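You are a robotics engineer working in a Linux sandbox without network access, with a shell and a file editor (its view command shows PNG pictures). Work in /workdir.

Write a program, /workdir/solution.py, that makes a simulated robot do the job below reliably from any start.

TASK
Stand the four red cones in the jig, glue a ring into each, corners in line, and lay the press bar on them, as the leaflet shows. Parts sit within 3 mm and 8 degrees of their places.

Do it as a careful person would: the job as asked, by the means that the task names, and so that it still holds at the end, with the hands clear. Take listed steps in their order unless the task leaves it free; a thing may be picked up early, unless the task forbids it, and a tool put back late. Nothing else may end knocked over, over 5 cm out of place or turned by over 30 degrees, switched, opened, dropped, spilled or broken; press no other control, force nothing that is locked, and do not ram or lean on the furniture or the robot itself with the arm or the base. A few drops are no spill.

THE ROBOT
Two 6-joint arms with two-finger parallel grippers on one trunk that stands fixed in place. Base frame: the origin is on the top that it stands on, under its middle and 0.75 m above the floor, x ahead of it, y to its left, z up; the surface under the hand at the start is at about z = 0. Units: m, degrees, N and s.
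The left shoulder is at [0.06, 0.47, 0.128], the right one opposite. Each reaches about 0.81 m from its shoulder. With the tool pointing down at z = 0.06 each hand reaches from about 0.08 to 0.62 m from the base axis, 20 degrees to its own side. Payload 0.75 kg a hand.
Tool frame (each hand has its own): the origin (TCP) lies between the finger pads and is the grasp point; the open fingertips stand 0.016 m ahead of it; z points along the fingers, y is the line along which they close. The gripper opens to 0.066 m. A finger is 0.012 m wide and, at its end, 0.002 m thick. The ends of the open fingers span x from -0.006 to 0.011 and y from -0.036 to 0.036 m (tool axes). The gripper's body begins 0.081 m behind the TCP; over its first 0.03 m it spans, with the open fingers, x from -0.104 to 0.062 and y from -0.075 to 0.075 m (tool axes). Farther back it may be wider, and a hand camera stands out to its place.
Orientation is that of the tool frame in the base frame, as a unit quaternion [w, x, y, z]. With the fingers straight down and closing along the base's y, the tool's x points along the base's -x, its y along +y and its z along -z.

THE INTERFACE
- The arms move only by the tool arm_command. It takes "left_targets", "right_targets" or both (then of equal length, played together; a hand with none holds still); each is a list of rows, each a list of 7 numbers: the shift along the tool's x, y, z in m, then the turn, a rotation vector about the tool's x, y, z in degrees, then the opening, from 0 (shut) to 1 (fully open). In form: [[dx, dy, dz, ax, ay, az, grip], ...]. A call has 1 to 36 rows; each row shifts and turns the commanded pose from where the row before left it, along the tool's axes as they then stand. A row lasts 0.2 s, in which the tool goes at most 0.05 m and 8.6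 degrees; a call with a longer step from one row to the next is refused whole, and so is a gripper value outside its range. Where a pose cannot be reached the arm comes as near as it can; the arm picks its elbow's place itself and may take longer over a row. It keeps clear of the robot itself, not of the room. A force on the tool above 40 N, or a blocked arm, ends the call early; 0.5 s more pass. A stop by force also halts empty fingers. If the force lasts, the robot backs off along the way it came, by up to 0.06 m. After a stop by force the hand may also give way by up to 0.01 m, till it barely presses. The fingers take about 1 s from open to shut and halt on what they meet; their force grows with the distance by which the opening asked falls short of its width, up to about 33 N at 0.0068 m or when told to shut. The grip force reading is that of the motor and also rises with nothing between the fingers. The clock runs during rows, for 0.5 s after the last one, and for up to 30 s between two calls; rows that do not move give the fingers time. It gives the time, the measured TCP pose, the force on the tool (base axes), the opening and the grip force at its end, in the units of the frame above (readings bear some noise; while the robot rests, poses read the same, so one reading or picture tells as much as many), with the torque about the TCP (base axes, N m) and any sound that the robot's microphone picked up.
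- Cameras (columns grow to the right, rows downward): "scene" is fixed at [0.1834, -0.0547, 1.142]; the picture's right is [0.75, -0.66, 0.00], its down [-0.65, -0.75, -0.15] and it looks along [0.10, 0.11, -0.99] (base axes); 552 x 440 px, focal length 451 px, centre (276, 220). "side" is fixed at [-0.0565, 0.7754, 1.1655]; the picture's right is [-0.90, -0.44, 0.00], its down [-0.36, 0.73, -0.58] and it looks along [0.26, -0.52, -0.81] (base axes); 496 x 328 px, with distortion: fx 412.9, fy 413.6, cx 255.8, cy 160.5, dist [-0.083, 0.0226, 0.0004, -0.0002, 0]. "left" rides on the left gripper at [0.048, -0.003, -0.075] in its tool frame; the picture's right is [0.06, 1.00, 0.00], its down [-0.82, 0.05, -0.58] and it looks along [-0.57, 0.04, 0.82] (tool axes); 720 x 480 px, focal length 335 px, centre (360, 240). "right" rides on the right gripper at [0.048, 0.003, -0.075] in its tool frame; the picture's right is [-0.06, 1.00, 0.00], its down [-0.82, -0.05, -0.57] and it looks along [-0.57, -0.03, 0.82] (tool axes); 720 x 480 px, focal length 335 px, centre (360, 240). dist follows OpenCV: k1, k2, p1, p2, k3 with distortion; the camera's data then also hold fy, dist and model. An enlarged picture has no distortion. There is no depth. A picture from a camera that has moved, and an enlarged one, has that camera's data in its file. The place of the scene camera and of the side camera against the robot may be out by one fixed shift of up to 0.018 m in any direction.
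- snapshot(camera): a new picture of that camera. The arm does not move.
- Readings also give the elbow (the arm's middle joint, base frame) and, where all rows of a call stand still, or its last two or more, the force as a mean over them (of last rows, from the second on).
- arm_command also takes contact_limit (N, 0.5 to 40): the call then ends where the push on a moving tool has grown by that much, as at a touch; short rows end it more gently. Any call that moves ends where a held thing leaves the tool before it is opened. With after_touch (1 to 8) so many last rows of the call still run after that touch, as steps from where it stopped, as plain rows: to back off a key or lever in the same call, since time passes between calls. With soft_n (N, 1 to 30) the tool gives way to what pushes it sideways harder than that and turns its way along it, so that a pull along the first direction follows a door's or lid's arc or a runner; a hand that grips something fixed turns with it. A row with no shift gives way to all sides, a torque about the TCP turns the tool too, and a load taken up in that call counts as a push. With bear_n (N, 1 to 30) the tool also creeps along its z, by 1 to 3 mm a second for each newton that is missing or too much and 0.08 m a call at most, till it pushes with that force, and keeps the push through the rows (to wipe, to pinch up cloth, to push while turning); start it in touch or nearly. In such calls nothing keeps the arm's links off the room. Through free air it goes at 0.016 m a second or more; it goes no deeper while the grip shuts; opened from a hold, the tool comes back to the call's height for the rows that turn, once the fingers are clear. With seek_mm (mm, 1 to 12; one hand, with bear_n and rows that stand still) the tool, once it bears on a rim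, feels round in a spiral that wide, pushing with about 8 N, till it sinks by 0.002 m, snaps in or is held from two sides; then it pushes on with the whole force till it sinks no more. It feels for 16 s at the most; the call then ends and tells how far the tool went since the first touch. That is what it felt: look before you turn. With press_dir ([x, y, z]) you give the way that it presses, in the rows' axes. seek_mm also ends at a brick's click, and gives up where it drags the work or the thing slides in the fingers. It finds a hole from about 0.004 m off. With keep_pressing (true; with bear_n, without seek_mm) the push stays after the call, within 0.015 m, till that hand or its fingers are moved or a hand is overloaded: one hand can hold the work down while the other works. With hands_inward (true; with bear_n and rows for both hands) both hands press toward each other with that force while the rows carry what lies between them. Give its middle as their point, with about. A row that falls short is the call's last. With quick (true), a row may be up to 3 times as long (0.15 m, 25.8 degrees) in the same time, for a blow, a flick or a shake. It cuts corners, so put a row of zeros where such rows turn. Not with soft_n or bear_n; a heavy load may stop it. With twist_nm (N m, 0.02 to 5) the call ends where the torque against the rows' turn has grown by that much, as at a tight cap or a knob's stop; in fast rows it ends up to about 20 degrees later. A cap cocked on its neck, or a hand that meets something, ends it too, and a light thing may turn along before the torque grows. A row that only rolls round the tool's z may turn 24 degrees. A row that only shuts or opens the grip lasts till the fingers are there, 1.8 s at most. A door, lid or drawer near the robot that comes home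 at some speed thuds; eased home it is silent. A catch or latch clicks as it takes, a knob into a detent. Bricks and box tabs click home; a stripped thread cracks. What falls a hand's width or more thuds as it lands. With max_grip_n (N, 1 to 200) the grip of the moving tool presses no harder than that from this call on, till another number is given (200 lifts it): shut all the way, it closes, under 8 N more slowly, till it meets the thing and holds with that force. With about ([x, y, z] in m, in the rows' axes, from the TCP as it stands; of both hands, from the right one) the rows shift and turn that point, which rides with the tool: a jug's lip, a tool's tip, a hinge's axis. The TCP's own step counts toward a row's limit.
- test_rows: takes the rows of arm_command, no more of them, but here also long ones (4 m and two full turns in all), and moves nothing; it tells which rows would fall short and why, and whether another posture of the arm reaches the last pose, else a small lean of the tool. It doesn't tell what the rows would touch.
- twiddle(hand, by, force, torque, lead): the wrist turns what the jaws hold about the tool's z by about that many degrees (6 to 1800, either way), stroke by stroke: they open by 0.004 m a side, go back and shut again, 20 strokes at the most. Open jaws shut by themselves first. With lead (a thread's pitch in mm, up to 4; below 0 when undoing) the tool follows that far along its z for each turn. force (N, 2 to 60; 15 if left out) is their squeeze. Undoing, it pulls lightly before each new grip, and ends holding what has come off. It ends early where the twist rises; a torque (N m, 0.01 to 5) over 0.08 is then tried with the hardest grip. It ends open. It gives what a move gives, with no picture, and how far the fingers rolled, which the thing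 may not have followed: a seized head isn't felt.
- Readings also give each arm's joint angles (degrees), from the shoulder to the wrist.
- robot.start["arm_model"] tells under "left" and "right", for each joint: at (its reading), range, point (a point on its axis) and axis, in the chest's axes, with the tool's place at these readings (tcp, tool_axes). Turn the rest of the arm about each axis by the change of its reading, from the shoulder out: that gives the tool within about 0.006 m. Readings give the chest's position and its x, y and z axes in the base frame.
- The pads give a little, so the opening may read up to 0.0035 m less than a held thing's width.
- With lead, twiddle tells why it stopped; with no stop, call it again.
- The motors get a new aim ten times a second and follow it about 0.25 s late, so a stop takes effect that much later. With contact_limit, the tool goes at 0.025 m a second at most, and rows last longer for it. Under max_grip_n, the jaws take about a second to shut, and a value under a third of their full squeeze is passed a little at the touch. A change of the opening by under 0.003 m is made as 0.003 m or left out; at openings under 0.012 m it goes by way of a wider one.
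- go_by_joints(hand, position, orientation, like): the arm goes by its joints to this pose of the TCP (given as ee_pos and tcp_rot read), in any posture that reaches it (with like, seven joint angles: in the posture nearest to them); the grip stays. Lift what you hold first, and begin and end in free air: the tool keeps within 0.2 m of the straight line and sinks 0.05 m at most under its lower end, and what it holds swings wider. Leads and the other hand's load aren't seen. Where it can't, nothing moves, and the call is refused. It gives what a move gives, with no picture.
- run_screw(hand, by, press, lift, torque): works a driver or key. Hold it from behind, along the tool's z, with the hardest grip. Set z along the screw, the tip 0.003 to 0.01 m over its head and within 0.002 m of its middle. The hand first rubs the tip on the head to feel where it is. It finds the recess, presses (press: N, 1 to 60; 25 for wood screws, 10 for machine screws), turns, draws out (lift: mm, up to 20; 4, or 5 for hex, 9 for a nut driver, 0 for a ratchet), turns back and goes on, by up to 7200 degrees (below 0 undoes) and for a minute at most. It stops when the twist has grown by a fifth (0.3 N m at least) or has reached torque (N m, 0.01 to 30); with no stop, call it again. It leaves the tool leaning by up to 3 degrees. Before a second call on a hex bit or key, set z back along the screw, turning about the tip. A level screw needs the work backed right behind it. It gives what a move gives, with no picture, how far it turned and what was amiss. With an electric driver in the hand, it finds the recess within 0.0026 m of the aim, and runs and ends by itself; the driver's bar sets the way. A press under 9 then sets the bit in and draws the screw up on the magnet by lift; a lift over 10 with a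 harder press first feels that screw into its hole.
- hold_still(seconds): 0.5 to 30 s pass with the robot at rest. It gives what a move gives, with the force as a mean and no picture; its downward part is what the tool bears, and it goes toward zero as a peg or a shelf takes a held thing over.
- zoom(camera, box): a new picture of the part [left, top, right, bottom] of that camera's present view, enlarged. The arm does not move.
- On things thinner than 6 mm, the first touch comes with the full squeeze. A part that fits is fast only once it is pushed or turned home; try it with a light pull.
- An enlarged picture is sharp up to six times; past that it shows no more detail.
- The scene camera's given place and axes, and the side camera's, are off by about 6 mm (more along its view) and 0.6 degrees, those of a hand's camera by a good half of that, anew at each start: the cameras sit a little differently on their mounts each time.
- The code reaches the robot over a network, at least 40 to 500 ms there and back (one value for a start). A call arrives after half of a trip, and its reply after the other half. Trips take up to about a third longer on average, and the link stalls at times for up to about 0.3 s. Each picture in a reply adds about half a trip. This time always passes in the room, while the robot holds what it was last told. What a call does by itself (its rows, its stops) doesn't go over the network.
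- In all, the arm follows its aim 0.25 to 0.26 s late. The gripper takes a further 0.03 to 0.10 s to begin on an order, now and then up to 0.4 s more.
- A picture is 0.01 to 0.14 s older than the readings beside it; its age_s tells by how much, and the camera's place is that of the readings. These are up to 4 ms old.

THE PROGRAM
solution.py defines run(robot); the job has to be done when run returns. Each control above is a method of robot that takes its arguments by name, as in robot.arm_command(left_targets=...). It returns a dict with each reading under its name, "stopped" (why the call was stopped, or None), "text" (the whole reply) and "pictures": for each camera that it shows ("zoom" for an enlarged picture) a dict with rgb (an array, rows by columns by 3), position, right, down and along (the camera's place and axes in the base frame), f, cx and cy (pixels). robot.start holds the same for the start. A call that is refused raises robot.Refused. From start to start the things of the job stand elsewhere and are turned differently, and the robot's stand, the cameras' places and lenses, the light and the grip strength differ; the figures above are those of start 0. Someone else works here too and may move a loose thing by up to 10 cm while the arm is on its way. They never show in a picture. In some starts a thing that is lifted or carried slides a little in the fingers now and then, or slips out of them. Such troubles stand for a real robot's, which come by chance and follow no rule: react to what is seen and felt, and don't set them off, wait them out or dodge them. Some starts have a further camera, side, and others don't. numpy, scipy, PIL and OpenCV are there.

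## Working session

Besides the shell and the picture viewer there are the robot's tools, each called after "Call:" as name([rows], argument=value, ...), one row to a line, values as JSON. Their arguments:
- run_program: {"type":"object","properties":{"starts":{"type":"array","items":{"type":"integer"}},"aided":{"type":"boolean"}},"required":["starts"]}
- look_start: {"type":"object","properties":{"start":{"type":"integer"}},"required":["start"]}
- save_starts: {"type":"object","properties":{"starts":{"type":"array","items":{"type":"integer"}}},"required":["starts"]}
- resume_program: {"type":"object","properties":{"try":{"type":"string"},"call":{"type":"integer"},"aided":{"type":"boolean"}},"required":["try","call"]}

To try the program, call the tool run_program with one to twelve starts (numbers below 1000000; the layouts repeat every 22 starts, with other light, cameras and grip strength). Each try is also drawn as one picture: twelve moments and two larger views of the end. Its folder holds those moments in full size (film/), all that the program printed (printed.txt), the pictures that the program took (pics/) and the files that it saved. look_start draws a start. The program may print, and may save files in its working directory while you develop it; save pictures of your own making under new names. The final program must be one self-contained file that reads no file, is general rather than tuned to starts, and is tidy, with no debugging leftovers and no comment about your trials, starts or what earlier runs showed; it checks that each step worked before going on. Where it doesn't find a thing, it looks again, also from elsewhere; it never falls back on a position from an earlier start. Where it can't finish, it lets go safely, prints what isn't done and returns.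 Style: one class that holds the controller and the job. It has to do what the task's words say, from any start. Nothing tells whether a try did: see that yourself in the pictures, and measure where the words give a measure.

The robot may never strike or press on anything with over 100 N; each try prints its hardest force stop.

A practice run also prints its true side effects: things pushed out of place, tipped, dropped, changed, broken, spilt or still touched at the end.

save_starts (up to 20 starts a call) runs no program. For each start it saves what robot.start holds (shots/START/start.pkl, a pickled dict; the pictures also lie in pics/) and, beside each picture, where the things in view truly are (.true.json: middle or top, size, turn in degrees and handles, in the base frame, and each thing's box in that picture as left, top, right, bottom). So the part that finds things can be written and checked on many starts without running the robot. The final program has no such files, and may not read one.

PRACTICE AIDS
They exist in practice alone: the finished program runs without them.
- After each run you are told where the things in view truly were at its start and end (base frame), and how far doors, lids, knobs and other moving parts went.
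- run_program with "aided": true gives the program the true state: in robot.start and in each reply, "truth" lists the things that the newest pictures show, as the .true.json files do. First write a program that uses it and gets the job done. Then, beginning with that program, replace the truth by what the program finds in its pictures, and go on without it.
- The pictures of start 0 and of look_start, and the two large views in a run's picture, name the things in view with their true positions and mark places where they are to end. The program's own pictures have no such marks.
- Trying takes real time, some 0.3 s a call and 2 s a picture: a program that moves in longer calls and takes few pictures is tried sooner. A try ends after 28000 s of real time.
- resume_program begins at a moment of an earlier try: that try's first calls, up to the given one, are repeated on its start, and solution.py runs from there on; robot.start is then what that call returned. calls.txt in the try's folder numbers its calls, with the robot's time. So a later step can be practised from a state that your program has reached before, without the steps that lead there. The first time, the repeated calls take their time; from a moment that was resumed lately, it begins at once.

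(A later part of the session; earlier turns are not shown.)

View /workdir/v/sc0.png

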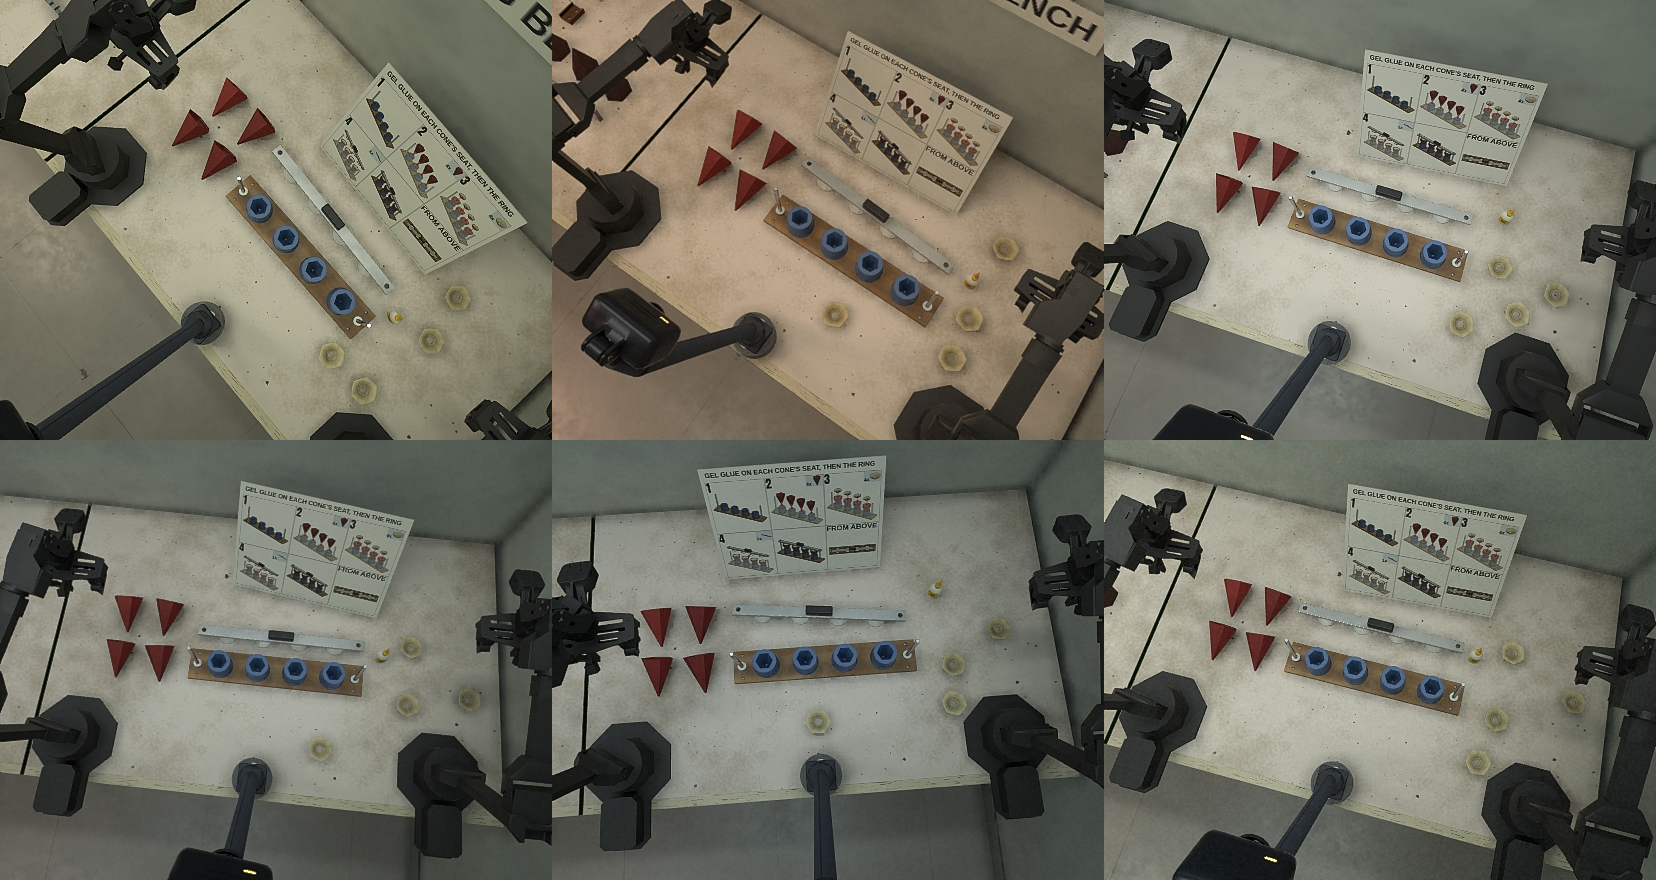

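View /workdir/v/sc6.png

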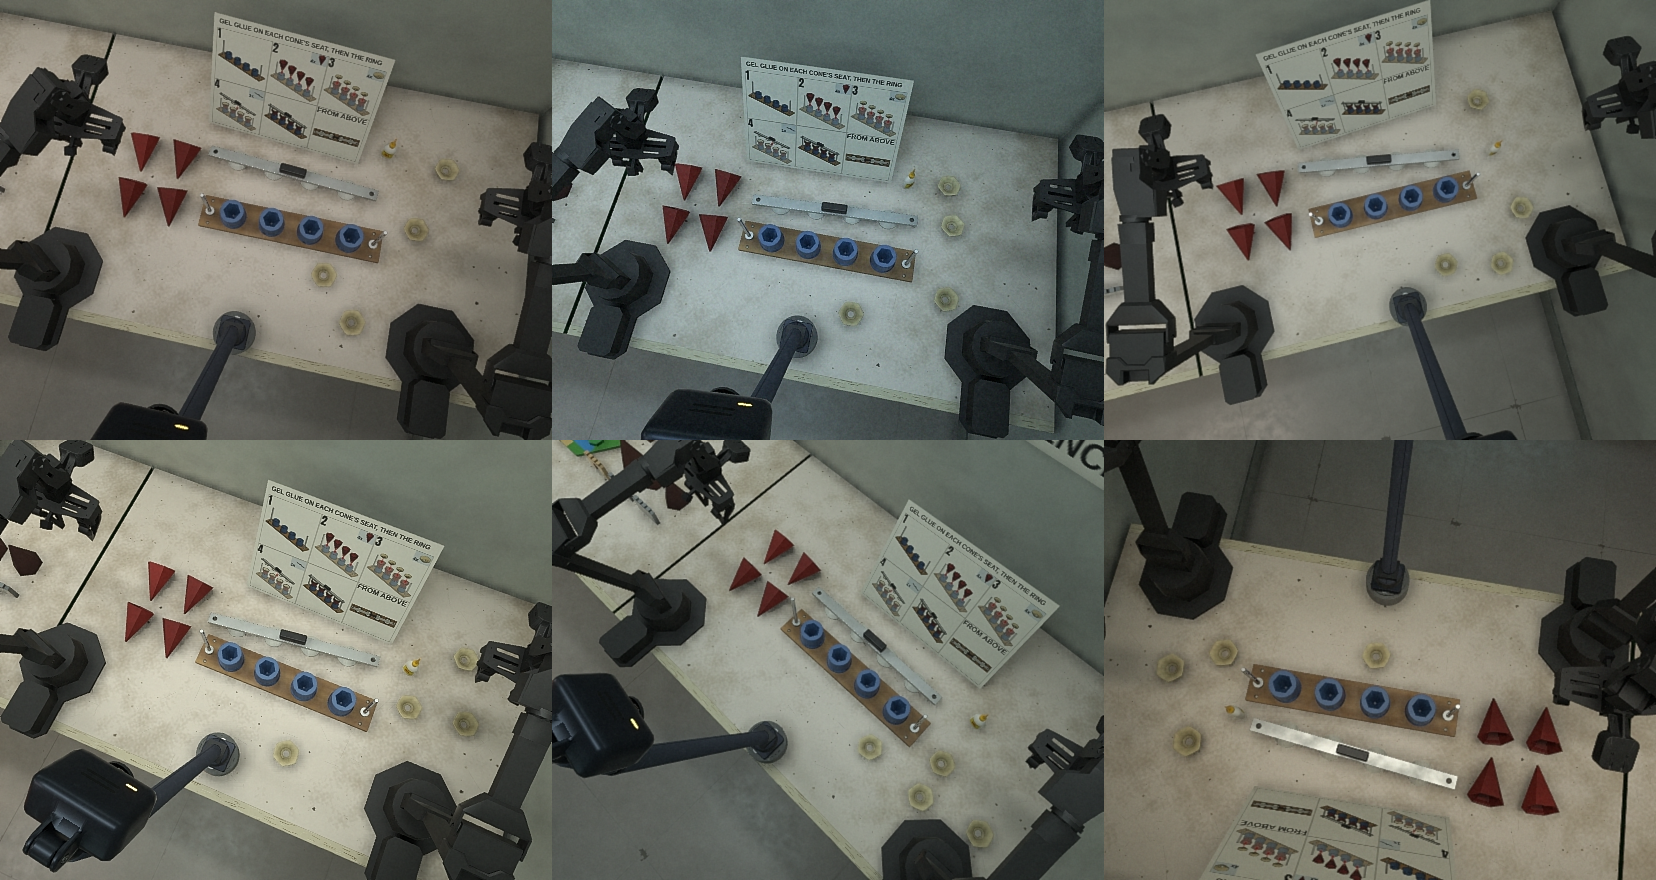

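```bash
cd /workdir; python3 - <<'E'
import json,pickle,glob
for i in range(24):
    th={}
    for f in glob.glob(f'shots/{i}/pics/*.true.json'):
        for t in json.load(open(f))['things']:
            th[(t['name'],tuple(t['centre']))]=t
    s=pickle.load(open(f'shots/{i}/start.pkl','rb'))
    print(i, 'cam',s['pictures']['scene']['position'], 'chest',s['chest position'], 'L',s['left_ee_pos'],'R',s['right_ee_pos'])
    for n in ['red cone','cream ring','press bar','gel glue bottle']:
        print('   ',n[:5],[ (*t['centre'][:2],t['yaw']) for k,t in th.items() if k[0]==n], set((tuple(t['size']),t['tilt'],t['centre'][2]) for k,t in th.items() if k[0]==n))
    o=[k for k in th if k[0] not in ['red cone','cream ring','press bar','gel glue bottle']]
    if o: print('   other',o)
E
```

```text
0 cam [ 0.1834 -0.0547  1.142 ] chest [0.0001, -0.0002, 0.128] L [0.2759, 0.3806, 0.3787] R [0.3002, -0.4694, 0.3237]
    red c [(0.27, 0.284, 95.0), (0.27, 0.396, 86.0), (0.4, 0.286, 84.0), (0.4, 0.394, 93.0)] {((0.082, 0.071, 0.099), 71, 0.018)}
    cream [(0.182, -0.262, 92.0), (0.185, -0.372, -83.0), (0.506, -0.364, 15.0), (0.386, -0.395, 18.0)] {((0.067, 0.058, 0.016), 0, 0.008)}
    press [(0.405, -0.015, -93.0)] {((0.456, 0.056, 0.048), 0, 0.024)}
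    gel g [(0.354, -0.291, -110.0)] {((0.034, 0.023, 0.108), 0, 0.054)}
1 cam [-0.0991 -0.2658  1.4132] chest [0.0001, -0.0001, 0.1281] L [0.373, 0.3878, 0.2808] R [0.3001, -0.47, 0.3239]
    red c [(0.27, 0.234, 95.0), (0.27, 0.346, 86.0), (0.4, 0.236, 84.0), (0.4, 0.344, 93.0)] {((0.082, 0.071, 0.099), 71, 0.018)}
    cream [(0.316, -0.388, -51.0), (0.214, -0.401, 120.0), (0.147, -0.124, 174.0), (0.514, -0.376, -126.0)] {((0.067, 0.058, 0.016), 0, 0.008)}
    press [(0.41, -0.066, -95.0)] {((0.456, 0.056, 0.048), 0, 0.024)}
    gel g [(0.389, -0.347, -95.0)] {((0.034, 0.023, 0.108), 0, 0.054)}
   other [('brown roof', (0.323, 0.706, 0.05)), ('grey battlement', (0.228, 0.725, 0.029))]
2 cam [ 0.0246 -0.1126  1.137 ] chest [0.0, 0.0001, 0.128] L [0.2722, 0.3906, 0.3799] R [0.3003, -0.4696, 0.324]
    red c [(0.27, 0.284, 95.0), (0.27, 0.396, 86.0), (0.4, 0.286, 84.0), (0.4, 0.394, 93.0)] {((0.082, 0.071, 0.099), 71, 0.018)}
    cream [(0.206, -0.421, 2.0), (0.283, -0.504, 176.0), (0.14, -0.294, -39.0), (0.308, -0.352, -145.0)] {((0.067, 0.058, 0.016), 0, 0.008)}
    press [(0.404, -0.023, 90.0)] {((0.456, 0.056, 0.048), 0, 0.024)}
    gel g [(0.435, -0.333, -107.0)] {((0.034, 0.023, 0.108), 0, 0.054)}
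3 cam [-0.0019 -0.0447  1.1637] chest [0.0001, 0.0, 0.128] L [0.3596, 0.3988, 0.2815] R [0.3, -0.4699, 0.324]
    red c [(0.27, 0.284, 95.0), (0.27, 0.396, 86.0), (0.4, 0.286, 84.0), (0.4, 0.394, 93.0)] {((0.082, 0.071, 0.099), 71, 0.018)}
    cream [(0.262, -0.551, -120.0), (0.092, -0.165, 15.0), (0.392, -0.394, 175.0), (0.23, -0.387, -62.0)] {((0.067, 0.058, 0.016), 0, 0.008)}
    press [(0.378, -0.034, -90.0)] {((0.456, 0.056, 0.048), 0, 0.024)}
    gel g [(0.35, -0.31, -92.0)] {((0.034, 0.023, 0.108), 0, 0.054)}
   other [('brown roof', (0.323, 0.756, 0.05))]
4 cam [ 0.0432 -0.0094  1.1483] chest [-0.0, 0.0001, 0.1281] L [0.2462, 0.3392, 0.3767] R [0.3001, -0.4703, 0.3238]
    red c [(0.27, 0.284, 95.0), (0.27, 0.396, 86.0), (0.4, 0.286, 84.0), (0.4, 0.394, 93.0)] {((0.082, 0.071, 0.099), 71, 0.018)}
    cream [(0.13, -0.001, -94.0), (0.151, -0.349, 12.0), (0.25, -0.361, 41.0), (0.337, -0.492, 22.0)] {((0.067, 0.058, 0.016), 0, 0.008)}
    press [(0.412, -0.024, -96.0)] {((0.456, 0.056, 0.048), 0, 0.024)}
    gel g [(0.447, -0.332, -122.0)] {((0.034, 0.023, 0.108), 0, 0.054)}
5 cam [-0.008  -0.1025  1.1646] chest [0.0, -0.0, 0.128] L [0.3424, 0.4194, 0.2817] R [0.3002, -0.4695, 0.3239]
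    red c [(0.27, 0.284, 95.0), (0.27, 0.396, 86.0), (0.4, 0.286, 84.0), (0.4, 0.394, 93.0)] {((0.082, 0.071, 0.099), 71, 0.018)}
    cream [(0.442, -0.372, -110.0), (0.137, -0.335, 98.0), (0.255, -0.361, -62.0), (0.35, -0.548, -20.0)] {((0.067, 0.058, 0.016), 0, 0.008)}
    press [(0.421, -0.013, -90.0)] {((0.456, 0.056, 0.048), 0, 0.024)}
    gel g [(0.4, -0.274, -92.0)] {((0.034, 0.023, 0.108), 0, 0.054)}
   other [('brown roof', (0.323, 0.756, 0.05))]
6 cam [ 0.0164 -0.0952  1.155 ] chest [0.0001, 0.0, 0.1279] L [0.2855, 0.307, 0.3478] R [0.2999, -0.4691, 0.3239]
    red c [(0.27, 0.234, 95.0), (0.27, 0.346, 86.0), (0.4, 0.236, 84.0), (0.4, 0.344, 93.0)] {((0.082, 0.071, 0.099), 71, 0.018)}
    cream [(0.082, -0.274, -137.0), (0.525, -0.454, 98.0), (0.346, -0.396, 36.0), (0.182, -0.186, -79.0)] {((0.067, 0.058, 0.016), 0, 0.008)}
    press [(0.428, -0.056, -94.0)] {((0.456, 0.056, 0.048), 0, 0.024)}
    gel g [(0.538, -0.293, -105.0)] {((0.034, 0.023, 0.108), 0, 0.054)}
7 cam [-0.046  -0.081   1.0874] chest [-0.0002, -0.0, 0.128] L [0.2784, 0.3531, 0.2821] R [0.3001, -0.4696, 0.3239]
    red c [(0.22, 0.284, 95.0), (0.22, 0.396, 86.0), (0.35, 0.286, 84.0), (0.35, 0.394, 93.0)] {((0.082, 0.071, 0.099), 71, 0.018)}
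    cream [(0.48, -0.334, -136.0), (0.364, -0.354, 49.0), (0.163, -0.356, -71.0), (0.081, -0.122, 34.0)] {((0.067, 0.058, 0.016), 0, 0.008)}
    press [(0.347, -0.03, -87.0)] {((0.456, 0.056, 0.048), 0, 0.024)}
    gel g [(0.466, -0.22, -53.0)] {((0.034, 0.023, 0.108), 0, 0.054)}
8 cam [0.1172 0.0649 1.1208] chest [-0.0001, 0.0001, 0.128] L [0.3767, 0.3949, 0.2816] R [0.3004, -0.4701, 0.3238]
    red c [(0.27, 0.284, 95.0), (0.27, 0.396, 86.0), (0.4, 0.286, 84.0), (0.4, 0.394, 93.0)] {((0.082, 0.071, 0.099), 71, 0.018)}
    cream [(0.05, -0.282, 156.0), (0.186, -0.378, 74.0), (0.083, -0.131, 151.0), (0.522, -0.343, 0.0)] {((0.067, 0.058, 0.016), 0, 0.008)}
    press [(0.409, -0.02, -99.0)] {((0.456, 0.056, 0.048), 0, 0.024)}
    gel g [(0.364, -0.342, -78.0)] {((0.034, 0.023, 0.108), 0, 0.054)}
   other [('brown roof', (0.323, 0.756, 0.05))]
9 cam [-0.0418 -0.1552  1.1508] chest [-0.0001, 0.0001, 0.1278] L [0.2811, 0.3993, 0.3444] R [0.3002, -0.4695, 0.324]
    red c [(0.22, 0.234, 95.0), (0.22, 0.346, 86.0), (0.35, 0.236, 84.0), (0.35, 0.344, 93.0)] {((0.082, 0.071, 0.099), 71, 0.018)}
    cream [(0.066, -0.149, -115.0), (0.466, -0.49, 99.0), (0.302, -0.534, 170.0), (0.289, -0.391, -11.0)] {((0.067, 0.058, 0.016), 0, 0.008)}
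    press [(0.342, -0.057, -83.0)] {((0.456, 0.056, 0.048), 0, 0.024)}
    gel g [(0.382, -0.362, -117.0)] {((0.034, 0.023, 0.108), 0, 0.054)}
   other [('brown roof', (0.273, 0.706, 0.05))]
10 cam [-0.0231 -0.2275  1.1238] chest [-0.0001, 0.0, 0.1279] L [0.2812, 0.4227, 0.282] R [0.3003, -0.4701, 0.3241]
    red c [(0.27, 0.284, 95.0), (0.27, 0.396, 86.0), (0.4, 0.286, 84.0), (0.4, 0.394, 93.0)] {((0.082, 0.071, 0.099), 71, 0.018)}
    cream [(0.171, -0.193, 38.0), (0.167, -0.361, 169.0), (0.265, -0.348, 116.0), (0.2, -0.513, -111.0)] {((0.067, 0.058, 0.016), 0, 0.008)}
    press [(0.385, -0.014, -91.0)] {((0.456, 0.056, 0.048), 0, 0.024)}
    gel g [(0.404, -0.346, -104.0)] {((0.034, 0.023, 0.108), 0, 0.054)}
   other [('brown roof', (0.323, 0.756, 0.05)), ('grey battlement', (0.228, 0.775, 0.029))]
11 cam [0.4584 0.0473 1.1311] chest [-0.0, 0.0001, 0.128] L [0.273, 0.3512, 0.3293] R [0.3003, -0.4695, 0.3243]
    red c [(0.27, 0.284, 95.0), (0.27, 0.396, 86.0), (0.4, 0.286, 84.0), (0.4, 0.394, 93.0)] {((0.082, 0.071, 0.099), 71, 0.018)}
    cream [(0.175, 0.004, -75.0), (0.283, -0.444, 128.0), (0.434, -0.365, 8.0), (0.228, -0.336, 105.0)] {((0.067, 0.058, 0.016), 0, 0.008)}
    press [(0.398, -0.008, -96.0)] {((0.456, 0.056, 0.048), 0, 0.024)}
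    gel g [(0.356, -0.274, -108.0)] {((0.034, 0.023, 0.108), 0, 0.054)}
12 cam [-0.0509 -0.2893  1.1372] chest [-0.0, -0.0001, 0.1279] L [0.3821, 0.445, 0.2811] R [0.3003, -0.4695, 0.3243]
    red c [(0.22, 0.234, 95.0), (0.22, 0.346, 86.0), (0.35, 0.236, 84.0), (0.35, 0.344, 93.0)] {((0.082, 0.071, 0.099), 71, 0.018)}
    cream [(0.082, -0.233, -175.0), (0.213, -0.491, 170.0), (0.322, -0.376, 120.0), (0.433, -0.465, 38.0)] {((0.067, 0.058, 0.016), 0, 0.008)}
    press [(0.348, -0.058, -91.0)] {((0.456, 0.056, 0.048), 0, 0.024)}
    gel g [(0.476, -0.293, -106.0)] {((0.034, 0.023, 0.108), 0, 0.054)}
   other [('brown roof', (0.273, 0.706, 0.05)), ('grey battlement', (0.178, 0.725, 0.029))]
13 cam [-0.0976 -0.1677  1.4431] chest [0.0001, -0.0001, 0.1279] L [0.3167, 0.4119, 0.3032] R [0.3003, -0.47, 0.3238]
    red c [(0.27, 0.234, 95.0), (0.27, 0.346, 86.0), (0.4, 0.236, 84.0), (0.4, 0.344, 93.0)] {((0.082, 0.071, 0.099), 71, 0.018)}
    cream [(0.182, -0.126, -28.0), (0.244, -0.487, 3.0), (0.161, -0.285, 155.0), (0.314, -0.377, -70.0)] {((0.067, 0.058, 0.016), 0, 0.008)}
    press [(0.437, -0.079, -88.0)] {((0.456, 0.056, 0.048), 0, 0.024)}
    gel g [(0.409, -0.396, -80.0)] {((0.034, 0.023, 0.108), 0, 0.054)}
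   other [('brown roof', (0.323, 0.706, 0.05)), ('grey battlement', (0.228, 0.725, 0.029))]
14 cam [-0.0549  0.0537  1.1535] chest [-0.0001, 0.0001, 0.1279] L [0.3174, 0.4817, 0.282] R [0.3005, -0.4692, 0.3241]
    red c [(0.22, 0.234, 95.0), (0.22, 0.346, 86.0), (0.35, 0.236, 84.0), (0.35, 0.344, 93.0)] {((0.082, 0.071, 0.099), 71, 0.018)}
    cream [(0.134, -0.154, 19.0), (0.298, -0.474, -156.0), (0.4, -0.43, 87.0), (0.296, -0.349, 35.0)] {((0.067, 0.058, 0.016), 0, 0.008)}
    press [(0.333, -0.058, -89.0)] {((0.456, 0.056, 0.048), 0, 0.024)}
    gel g [(0.405, -0.304, -96.0)] {((0.034, 0.023, 0.108), 0, 0.054)}
   other [('brown roof', (0.273, 0.706, 0.05)), ('grey battlement', (0.178, 0.725, 0.029)), ('brown roof', (0.273, 0.818, 0.05))]
15 cam [ 0.2252 -0.0909  1.2083] chest [0.0, 0.0001, 0.128] L [0.3121, 0.3918, 0.282] R [0.3001, -0.4698, 0.3243]
    red c [(0.22, 0.334, 95.0), (0.22, 0.446, 86.0), (0.35, 0.336, 84.0), (0.35, 0.444, 93.0)] {((0.082, 0.071, 0.099), 71, 0.018)}
    cream [(0.216, -0.335, -80.0), (0.02, -0.318, -59.0), (0.125, -0.12, -112.0), (0.41, -0.443, -89.0)] {((0.067, 0.058, 0.016), 0, 0.008)}
    press [(0.359, 0.036, -91.0)] {((0.456, 0.056, 0.048), 0, 0.024)}
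    gel g [(0.372, -0.248, -70.0)] {((0.034, 0.023, 0.108), 0, 0.054)}
16 cam [0.026 0.059 1.168] chest [-0.0001, -0.0001, 0.128] L [0.2774, 0.369, 0.3318] R [0.3005, -0.4701, 0.3245]
    red c [(0.27, 0.284, 95.0), (0.27, 0.396, 86.0), (0.4, 0.286, 84.0), (0.4, 0.394, 93.0)] {((0.082, 0.071, 0.099), 71, 0.018)}
    cream [(0.27, -0.391, -177.0), (0.076, -0.324, -23.0), (0.426, -0.339, -100.0), (0.373, -0.535, -29.0)] {((0.067, 0.058, 0.016), 0, 0.008)}
    press [(0.403, -0.01, 99.0)] {((0.456, 0.056, 0.048), 0, 0.024)}
    gel g [(0.347, -0.366, -127.0)] {((0.034, 0.023, 0.108), 0, 0.054)}
17 cam [-0.0891 -0.008   1.1218] chest [-0.0001, 0.0002, 0.1279] L [0.3313, 0.4789, 0.3133] R [0.3004, -0.4696, 0.324]
    red c [(0.27, 0.284, 95.0), (0.27, 0.396, 86.0), (0.4, 0.286, 84.0), (0.4, 0.394, 93.0)] {((0.082, 0.071, 0.099), 71, 0.018)}
    cream [(0.321, -0.366, -118.0), (0.332, -0.507, 37.0), (0.532, -0.336, -104.0), (0.165, -0.218, -7.0)] {((0.067, 0.058, 0.016), 0, 0.008)}
    press [(0.4, -0.009, -91.0)] {((0.456, 0.056, 0.048), 0, 0.024)}
    gel g [(0.44, -0.28, -89.0)] {((0.034, 0.023, 0.108), 0, 0.054)}
   other [('brown roof', (0.323, 0.756, 0.05)), ('grey battlement', (0.228, 0.775, 0.029))]
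18 cam [-0.1517  0.0689  1.128 ] chest [0.0001, -0.0001, 0.1281] L [0.291, 0.3015, 0.3389] R [0.3004, -0.4694, 0.3245]
    red c [(0.17, 0.234, 95.0), (0.17, 0.346, 86.0), (0.3, 0.236, 84.0), (0.3, 0.344, 93.0)] {((0.082, 0.071, 0.099), 71, 0.018)}
    cream [(0.266, -0.38, 164.0), (0.182, -0.615, 75.0), (0.073, -0.135, -108.0), (0.014, -0.328, -163.0)] {((0.067, 0.058, 0.016), 0, 0.008)}
    press [(0.314, -0.072, -92.0)] {((0.456, 0.056, 0.048), 0, 0.024)}
    gel g [(0.337, -0.369, -99.0)] {((0.034, 0.023, 0.108), 0, 0.054)}
   other [('leaflet', (0.503, -0.162, 0.133))]
19 cam [ 0.2425 -0.1711  1.176 ] chest [-0.0001, 0.0, 0.128] L [0.3457, 0.3853, 0.2813] R [0.3, -0.4697, 0.3242]
    red c [(0.27, 0.284, 95.0), (0.27, 0.396, 86.0), (0.4, 0.286, 84.0), (0.4, 0.394, 93.0)] {((0.082, 0.071, 0.099), 71, 0.018)}
    cream [(0.1, -0.276, -127.0), (0.113, -0.034, 179.0), (0.571, -0.301, -8.0), (0.414, -0.491, 25.0)] {((0.067, 0.058, 0.016), 0, 0.008)}
    press [(0.406, -0.03, -96.0)] {((0.456, 0.056, 0.048), 0, 0.024)}
    gel g [(0.363, -0.322, -107.0)] {((0.034, 0.023, 0.108), 0, 0.054)}
20 cam [ 0.3846 -0.1369  1.1567] chest [-0.0, -0.0001, 0.128] L [0.2574, 0.3308, 0.3451] R [0.3004, -0.4696, 0.3239]
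    red c [(0.27, 0.284, 95.0), (0.27, 0.396, 86.0), (0.4, 0.286, 84.0), (0.4, 0.394, 93.0)] {((0.082, 0.071, 0.099), 71, 0.018)}
    cream [(0.163, -0.332, 128.0), (0.11, -0.081, 0.0), (0.275, -0.361, -117.0), (0.376, -0.445, 167.0)] {((0.067, 0.058, 0.016), 0, 0.008)}
    press [(0.388, -0.006, -86.0)] {((0.456, 0.056, 0.048), 0, 0.024)}
    gel g [(0.444, -0.339, -67.0)] {((0.034, 0.023, 0.108), 0, 0.054)}
21 cam [-0.0095 -0.1156  1.0545] chest [0.0, 0.0, 0.1281] L [0.3215, 0.3918, 0.2821] R [0.3, -0.4699, 0.3241]
    red c [(0.27, 0.234, 95.0), (0.27, 0.346, 86.0), (0.4, 0.236, 84.0), (0.4, 0.344, 93.0)] {((0.082, 0.071, 0.099), 71, 0.018)}
    cream [(0.193, -0.238, -85.0), (0.298, -0.4, -38.0), (0.169, 0.006, -128.0), (0.198, -0.402, 180.0)] {((0.067, 0.058, 0.016), 0, 0.008)}
    press [(0.403, -0.068, -91.0)] {((0.456, 0.056, 0.048), 0, 0.024)}
    gel g [(0.483, -0.335, -94.0)] {((0.034, 0.023, 0.108), 0, 0.054)}
   other [('brown roof', (0.323, 0.706, 0.05))]
22 cam [-4.9900e-02 -2.0000e-04  1.0847e+00] chest [0.0, 0.0001, 0.1278] L [0.2751, 0.3927, 0.2822] R [0.3002, -0.4694, 0.3238]
    red c [(0.27, 0.284, 95.0), (0.27, 0.396, 86.0), (0.4, 0.286, 84.0), (0.4, 0.394, 93.0)] {((0.082, 0.071, 0.099), 71, 0.018)}
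    cream [(0.182, -0.262, 92.0), (0.185, -0.372, -83.0), (0.506, -0.364, 15.0), (0.386, -0.395, 18.0)] {((0.067, 0.058, 0.016), 0, 0.008)}
    press [(0.405, -0.015, -93.0)] {((0.456, 0.056, 0.048), 0, 0.024)}
    gel g [(0.354, -0.291, -110.0)] {((0.034, 0.023, 0.108), 0, 0.054)}
   other [('brown roof', (0.323, 0.756, 0.05))]
23 cam [-0.0273 -0.1129  1.0858] chest [-0.0001, 0.0001, 0.1279] L [0.3909, 0.3757, 0.2807] R [0.3001, -0.47, 0.3239]
    red c [(0.27, 0.234, 95.0), (0.27, 0.346, 86.0), (0.4, 0.236, 84.0), (0.4, 0.344, 93.0)] {((0.082, 0.071, 0.099), 71, 0.018)}
    cream [(0.316, -0.388, -51.0), (0.214, -0.401, 120.0), (0.147, -0.124, 174.0), (0.514, -0.376, -126.0)] {((0.067, 0.058, 0.016), 0, 0.008)}
    press [(0.41, -0.066, -95.0)] {((0.456, 0.056, 0.048), 0, 0.024)}
    gel g [(0.389, -0.347, -95.0)] {((0.034, 0.023, 0.108), 0, 0.054)}
   other [('brown roof', (0.323, 0.706, 0.05))]
```

```bash
cd /workdir; cat > solution.py <<'E'
import numpy as np, cv2
def run(robot):
    print(robot.start.keys())
    for box in [(140,10,340,170),(145,20,250,110),(200,15,335,110),(160,70,280,145),(170,190,380,260),(80,150,180,260),(370,130,470,290),(240,200,320,260)]:
        r=robot.zoom(camera='scene',box=list(box))
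        p=r['pictures']['zoom']
        print({k:(v.shape if k=='rgb' else v) for k,v in p.items()}, r.keys())
        print(r['text'])
E
```

```text
(no output)
```

Call:
run_program(starts=[4], aided=true)

```text
start 4: the program ran to its end; ended at 5 s after 8 calls; force stops 0; side effects: none; picture: runs/003_start4/film.png
truly, at the start (base frame, m): red cone middle [0.27, 0.284, 0.018], turned 95.0 degrees; cream ring middle [0.13, -0.001, 0.008], turned -94.0 degrees; red cone middle [0.27, 0.396, 0.018], turned 86.0 degrees; cream ring middle [0.151, -0.349, 0.008], turned 12.0 degrees; red cone middle [0.4, 0.286, 0.018], turned 84.0 degrees; cream ring middle [0.25, -0.361, 0.008], turned 41.0 degrees; red cone middle [0.4, 0.394, 0.018], turned 93.0 degrees; cream ring middle [0.337, -0.492, 0.008], turned 22.0 degrees; press bar middle [0.412, -0.024, 0.024], turned -96.0 degrees; gel glue bottle middle [0.447, -0.332, 0.054], turned -122.0 degrees
truly, at the end (base frame, m): red cone middle [0.27, 0.284, 0.018], turned 95.0 degrees; cream ring middle [0.13, -0.001, 0.008], turned -94.0 degrees; red cone middle [0.27, 0.396, 0.018], turned 86.0 degrees; cream ring middle [0.151, -0.349, 0.008], turned 12.0 degrees; red cone middle [0.4, 0.286, 0.018], turned 84.0 degrees; cream ring middle [0.25, -0.361, 0.008], turned 41.0 degrees; red cone middle [0.4, 0.394, 0.018], turned 93.0 degrees; cream ring middle [0.337, -0.492, 0.008], turned 22.0 degrees; press bar middle [0.412, -0.024, 0.024], turned -96.0 degrees; gel glue bottle middle [0.447, -0.332, 0.054], turned -122.0 degrees
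'pictures'])
4.89 times; it has an f, cx and cy of its own
{'position': array([ 0.0432, -0.0094,  1.1483]), 'right': array([-0.0823, -0.9966,  0.    ]), 'down': array([-0.9738,  0.0804, -0.2128]), 'along': array([ 0.2121, -0.0175, -0.9771]), 'f': 1834.1, 'cx': 310.8, 'cy': 864.0, 'age_s': 0.04, 'rgb': (440, 552, 3)} dict_keys(['stopped', 'text', '4.09 times; it has an f, cx and cy of its own', 'truth', 'pictures'])
4.09 times; it has an f, cx and cy of its own
{'position': array([ 0.0432, -0.0094,  1.1483]), 'right': array([-0.0823, -0.9966,  0.    ]), 'down': array([-0.9738,  0.0804, -0.2128]), 'along': array([ 0.2121, -0.0175, -0.9771]), 'f': 2063.3, 'cx': 533.6, 'cy': 737.5, 'age_s': 0.018, 'rgb': (440, 552, 3)} dict_keys(['stopped', 'text', '4.60 times; it has an f, cx and cy of its own', 'truth', 'pictures'])
4.60 times; it has an f, cx and cy of its own
{'position': array([ 0.0432, -0.0094,  1.1483]), 'right': array([-0.0823, -0.9966,  0.    ]), 'down': array([-0.9738,  0.0804, -0.2128]), 'along': array([ 0.2121, -0.0175, -0.9771]), 'f': 1179.0, 'cx': 278.6, 'cy': 206.9, 'age_s': 0.02, 'rgb': (440, 552, 3)} dict_keys(['stopped', 'text', '2.63 times; it has an f, cx and cy of its own', 'truth', 'pictures'])
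2.63 times; it has an f, cx and cy of its own
{'position': array([ 0.0432, -0.0094,  1.1483]), 'right': array([-0.0823, -0.9966,  0.    ]), 'down': array([-0.9738,  0.0804, -0.2128]), 'along': array([ 0.2121, -0.0175, -0.9771]), 'f': 1794.2, 'cx': 860.0, 'cy': 280.0, 'age_s': 0.032, 'rgb': (440, 552, 3)} dict_keys(['stopped', 'text', '4.00 times; it has an f, cx and cy of its own', 'truth', 'pictures'])
4.00 times; it has an f, cx and cy of its own
{'position': array([ 0.0432, -0.0094,  1.1483]), 'right': array([-0.0823, -0.9966,  0.    ]), 'down': array([-0.9738,  0.0804, -0.2128]), 'along': array([ 0.2121, -0.0175, -0.9771]), 'f': 1233.5, 'cx': -120.0, 'cy': 247.5, 'age_s': 0.034, 'rgb': (440, 552, 3)} dict_keys(['stopped', 'text', '2.75 times; it has an f, cx and cy of its own', 'truth', 'pictures'])
2.75 times; it has an f, cx and cy of its own
{'position': array([ 0.0432, -0.0094,  1.1483]), 'right': array([-0.0823, -0.9966,  0.    ]), 'down': array([-0.9738,  0.0804, -0.2128]), 'along': array([ 0.2121, -0.0175, -0.9771]), 'f': 3095.0, 'cx': 248.4, 'cy': 151.0, 'age_s': 0.026, 'rgb': (440, 552, 3)} dict_keys(['stopped', 'text', '6.90 times; it has an f, cx and cy of its own', 'truth', 'pictures'])
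6.90 times; it has an f, cx and cy of its own
```

```bash
cd /workdir; ls runs/003_start4 runs/003_start4/pics; cat runs/003_start4/calls.txt; python3 - <<'E'
import cv2,glob,numpy as np
fs=sorted(glob.glob('runs/003_start4/pics/*zoom*.png'))
print(fs)
ims=[cv2.imread(f) for f in fs]
cv2.imwrite('v/a.png',cv2.resize(np.vstack([np.hstack(ims[:2]),np.hstack(ims[2:4])]),None,fx=1.5,fy=1.5,interpolation=cv2.INTER_CUBIC))
cv2.imwrite('v/b.png',np.vstack([np.hstack(ims[4:6]),np.hstack(ims[6:8])]))
E
```

```text
runs/003_start4:
calls.txt
film
film.png
pics
printed.txt
solution.py

runs/003_start4/pics:
000_left.json
000_left.png
000_right.json
000_right.png
000_scene.json
000_scene.png
000_side.json
000_side.png
001_zoom.json
001_zoom.png
002_zoom.json
002_zoom.png
003_zoom.json
003_zoom.png
004_zoom.json
004_zoom.png
005_zoom.json
005_zoom.png
006_zoom.json
006_zoom.png
007_zoom.json
007_zoom.png
008_zoom.json
008_zoom.png
1 0.3 s zoom
2 0.9 s zoom
3 1.6 s zoom
4 2.3 s zoom
5 3.0 s zoom
6 3.6 s zoom
7 4.3 s zoom
8 5.0 s zoom
['runs/003_start4/pics/001_zoom.png', 'runs/003_start4/pics/002_zoom.png', 'runs/003_start4/pics/003_zoom.png', 'runs/003_start4/pics/004_zoom.png', 'runs/003_start4/pics/005_zoom.png', 'runs/003_start4/pics/006_zoom.png', 'runs/003_start4/pics/007_zoom.png', 'runs/003_start4/pics/008_zoom.png']
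```

View /workdir/v/a.png

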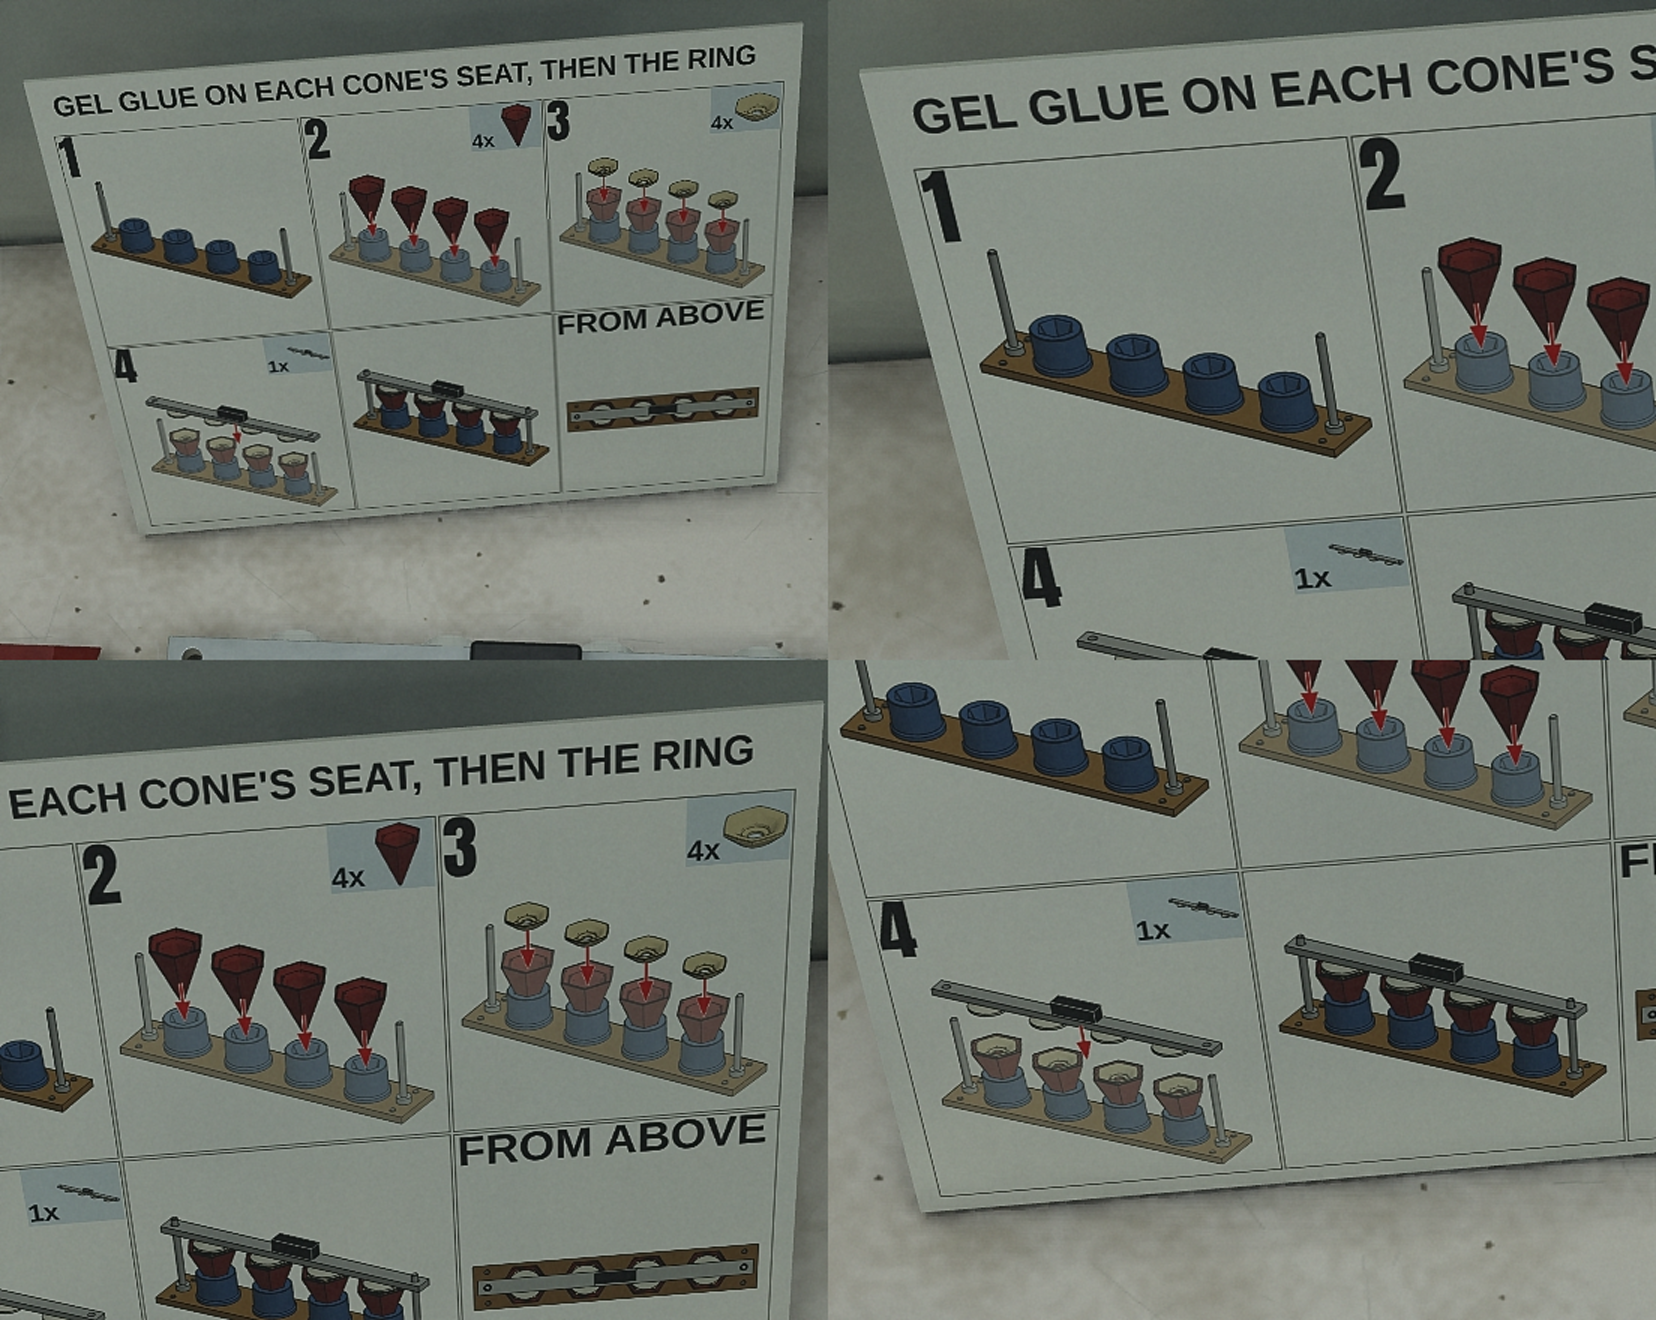

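View /workdir/v/b.png

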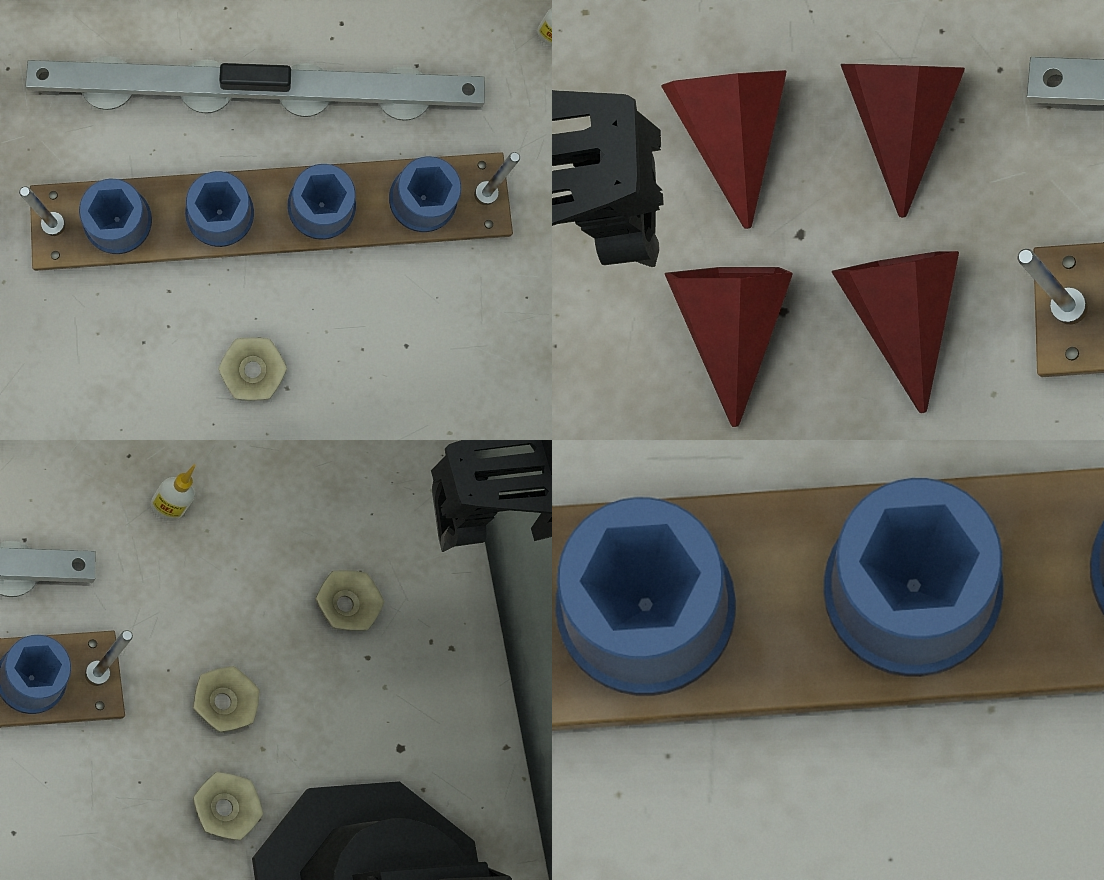

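```bash
mkdir -p /workdir/dev; cd /workdir; cat > dev/base0.py <<'E'
import time, pickle
import numpy as np, cv2
from scipy.spatial.transform import Rotation as Rot
np.set_printoptions(precision=4, suppress=True, linewidth=170)
DOWN = np.diag([-1.0, 1.0, -1.0])
def rx(a): return Rot.from_euler('x', a, degrees=True).as_matrix()
def ry(a): return Rot.from_euler('y', a, degrees=True).as_matrix()
def rz(a): return Rot.from_euler('z', a, degrees=True).as_matrix()
def rv(R): return Rot.from_matrix(R).as_rotvec(degrees=True)
def vr(v): return Rot.from_rotvec(v, degrees=True).as_matrix()
def qR(q): return Rot.from_quat([q[1], q[2], q[3], q[0]]).as_matrix()
def ori(yaw=0, pitch=0, roll=0):
    return rz(yaw) @ ry(-pitch) @ DOWN @ rz(roll)
class Dev:
    def __init__(s, robot):
        s.r = robot; s.last = robot.start
        s.cmd = {h: s.pose(h) for h in ('left', 'right')}
        s.g = {h: min(1.0, s.last[h+'_gripper_width']/0.0659) for h in ('left', 'right')}
        s.log = []
    def pose(s, h): return np.array(s.last[h+'_ee_pos']), qR(s.last[h+'_tcp_rot'])
    def rows(s, h, p, R, g, v=0.03, w=6.0, n=1):
        p0, R0 = s.cmd[h]
        d = np.asarray(p, float) - p0; a = rv(R0.T @ R)
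        n = max(n, int(np.ceil(max(np.linalg.norm(d)/v, np.linalg.norm(a)/w))))
        out = []
        for i in range(n):
            Ri = R0 @ vr(a*i/n)
            out.append([*(Ri.T @ d/n), *(a/n), g])
        return [[float(x) for x in r] for r in out]
    def go(s, h, p=None, R=None, g=None, v=0.03, w=6.0, n=1, hold=0, **kw):
        p = s.cmd[h][0] if p is None else np.asarray(p, float)
        R = s.cmd[h][1] if R is None else R
        if g is not None: s.g[h] = g
        rows = s.rows(h, p, R, s.g[h], v, w, n) + [[0,0,0,0,0,0,s.g[h]]]*hold
        for i in range(0, len(rows), 36):
            t = time.time()
            s.last = s.r.arm_command(**{h+'_targets': rows[i:i+36]}, **kw)
            if s.last['stopped']: break
        s.cmd[h] = (p, R)
        pm, Rm = s.pose(h)
        print(f"{h} t={s.last['time_s']} real={time.time()-t:.1f} rows={len(rows)} cmd={p} err={(pm-p)*1000} rot={rv(Rm@R.T)} w={s.last[h+'_gripper_width']} gf={s.last[h+'_finger_force']} F={s.last[h+'_wrist_force']} q={s.last[h+'_joint angles']} pics={list(s.last.get('pictures',{}))} stop={s.last['stopped']}")
        if s.last['stopped']:
            print(s.last['text']); s.cmd[h] = (pm, Rm)
        return s.last
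    def snap(s, c):
        t = time.time(); r = s.r.snapshot(camera=c); print('snap', c, round(time.time()-t, 1)); return r
    def zoom(s, c, box):
        t = time.time(); r = s.r.zoom(camera=c, box=[int(b) for b in box]); print('zoom', c, round(time.time()-t, 1)); return r
    def zoom_at(s, c, P, size):
        cam = s.r.start['pictures'][c]
        d = np.asarray(P) - cam['position']; z = d @ cam['along']
        u = cam['cx'] + cam['f']*(d@cam['right'])/z; v = cam['cy'] + cam['f']*(d@cam['down'])/z
        H, W = cam['rgb'].shape[:2]
        hw = size*cam['f']/z/2; hh = hw*H/W
        u = np.clip(u, hw, W-hw); v = np.clip(v, hh, H-hh)
        return s.zoom(c, [u-hw, v-hh, u+hw, v+hh])
E
cat > dev/e1.py <<'E'
def run(robot):
    d = Dev(robot)
    print(robot.start['truth'])
    r = d.go('right', [0.25-0.02, -0.361, 0.10], ori(0, 0))
    print(r['text']); print(r.keys())
    d.go('right', hold=3)
    d.go('right', [0.25-0.01, -0.361, 0.05], ori(0, -20))
    d.snap('right')
    d.go('right', [0.25-0.03, -0.361, 0.04], ori(0, 30))
    d.snap('right')
    d.go('right', [0.38, -0.332, 0.08], ori(0, 35))
    d.snap('right')
    d.go('right', [0.28, -0.33, 0.2], ori(0, 0))
    d.go('right', [0.28, -0.30, 0.12], ori(80, 30))
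    d.snap('right')
    d.go('left', [0.47, 0.40, 0.2], ori(-90, 0))
    d.go('left', [0.48, 0.40, 0.10], ori(-160, 0))
    d.snap('left')
    d.go('left', [0.47, 0.40, 0.06], ori(-170, 15))
    d.snap('left')
E
cat dev/base0.py dev/e1.py > solution.py
```

```text
(no output)
```

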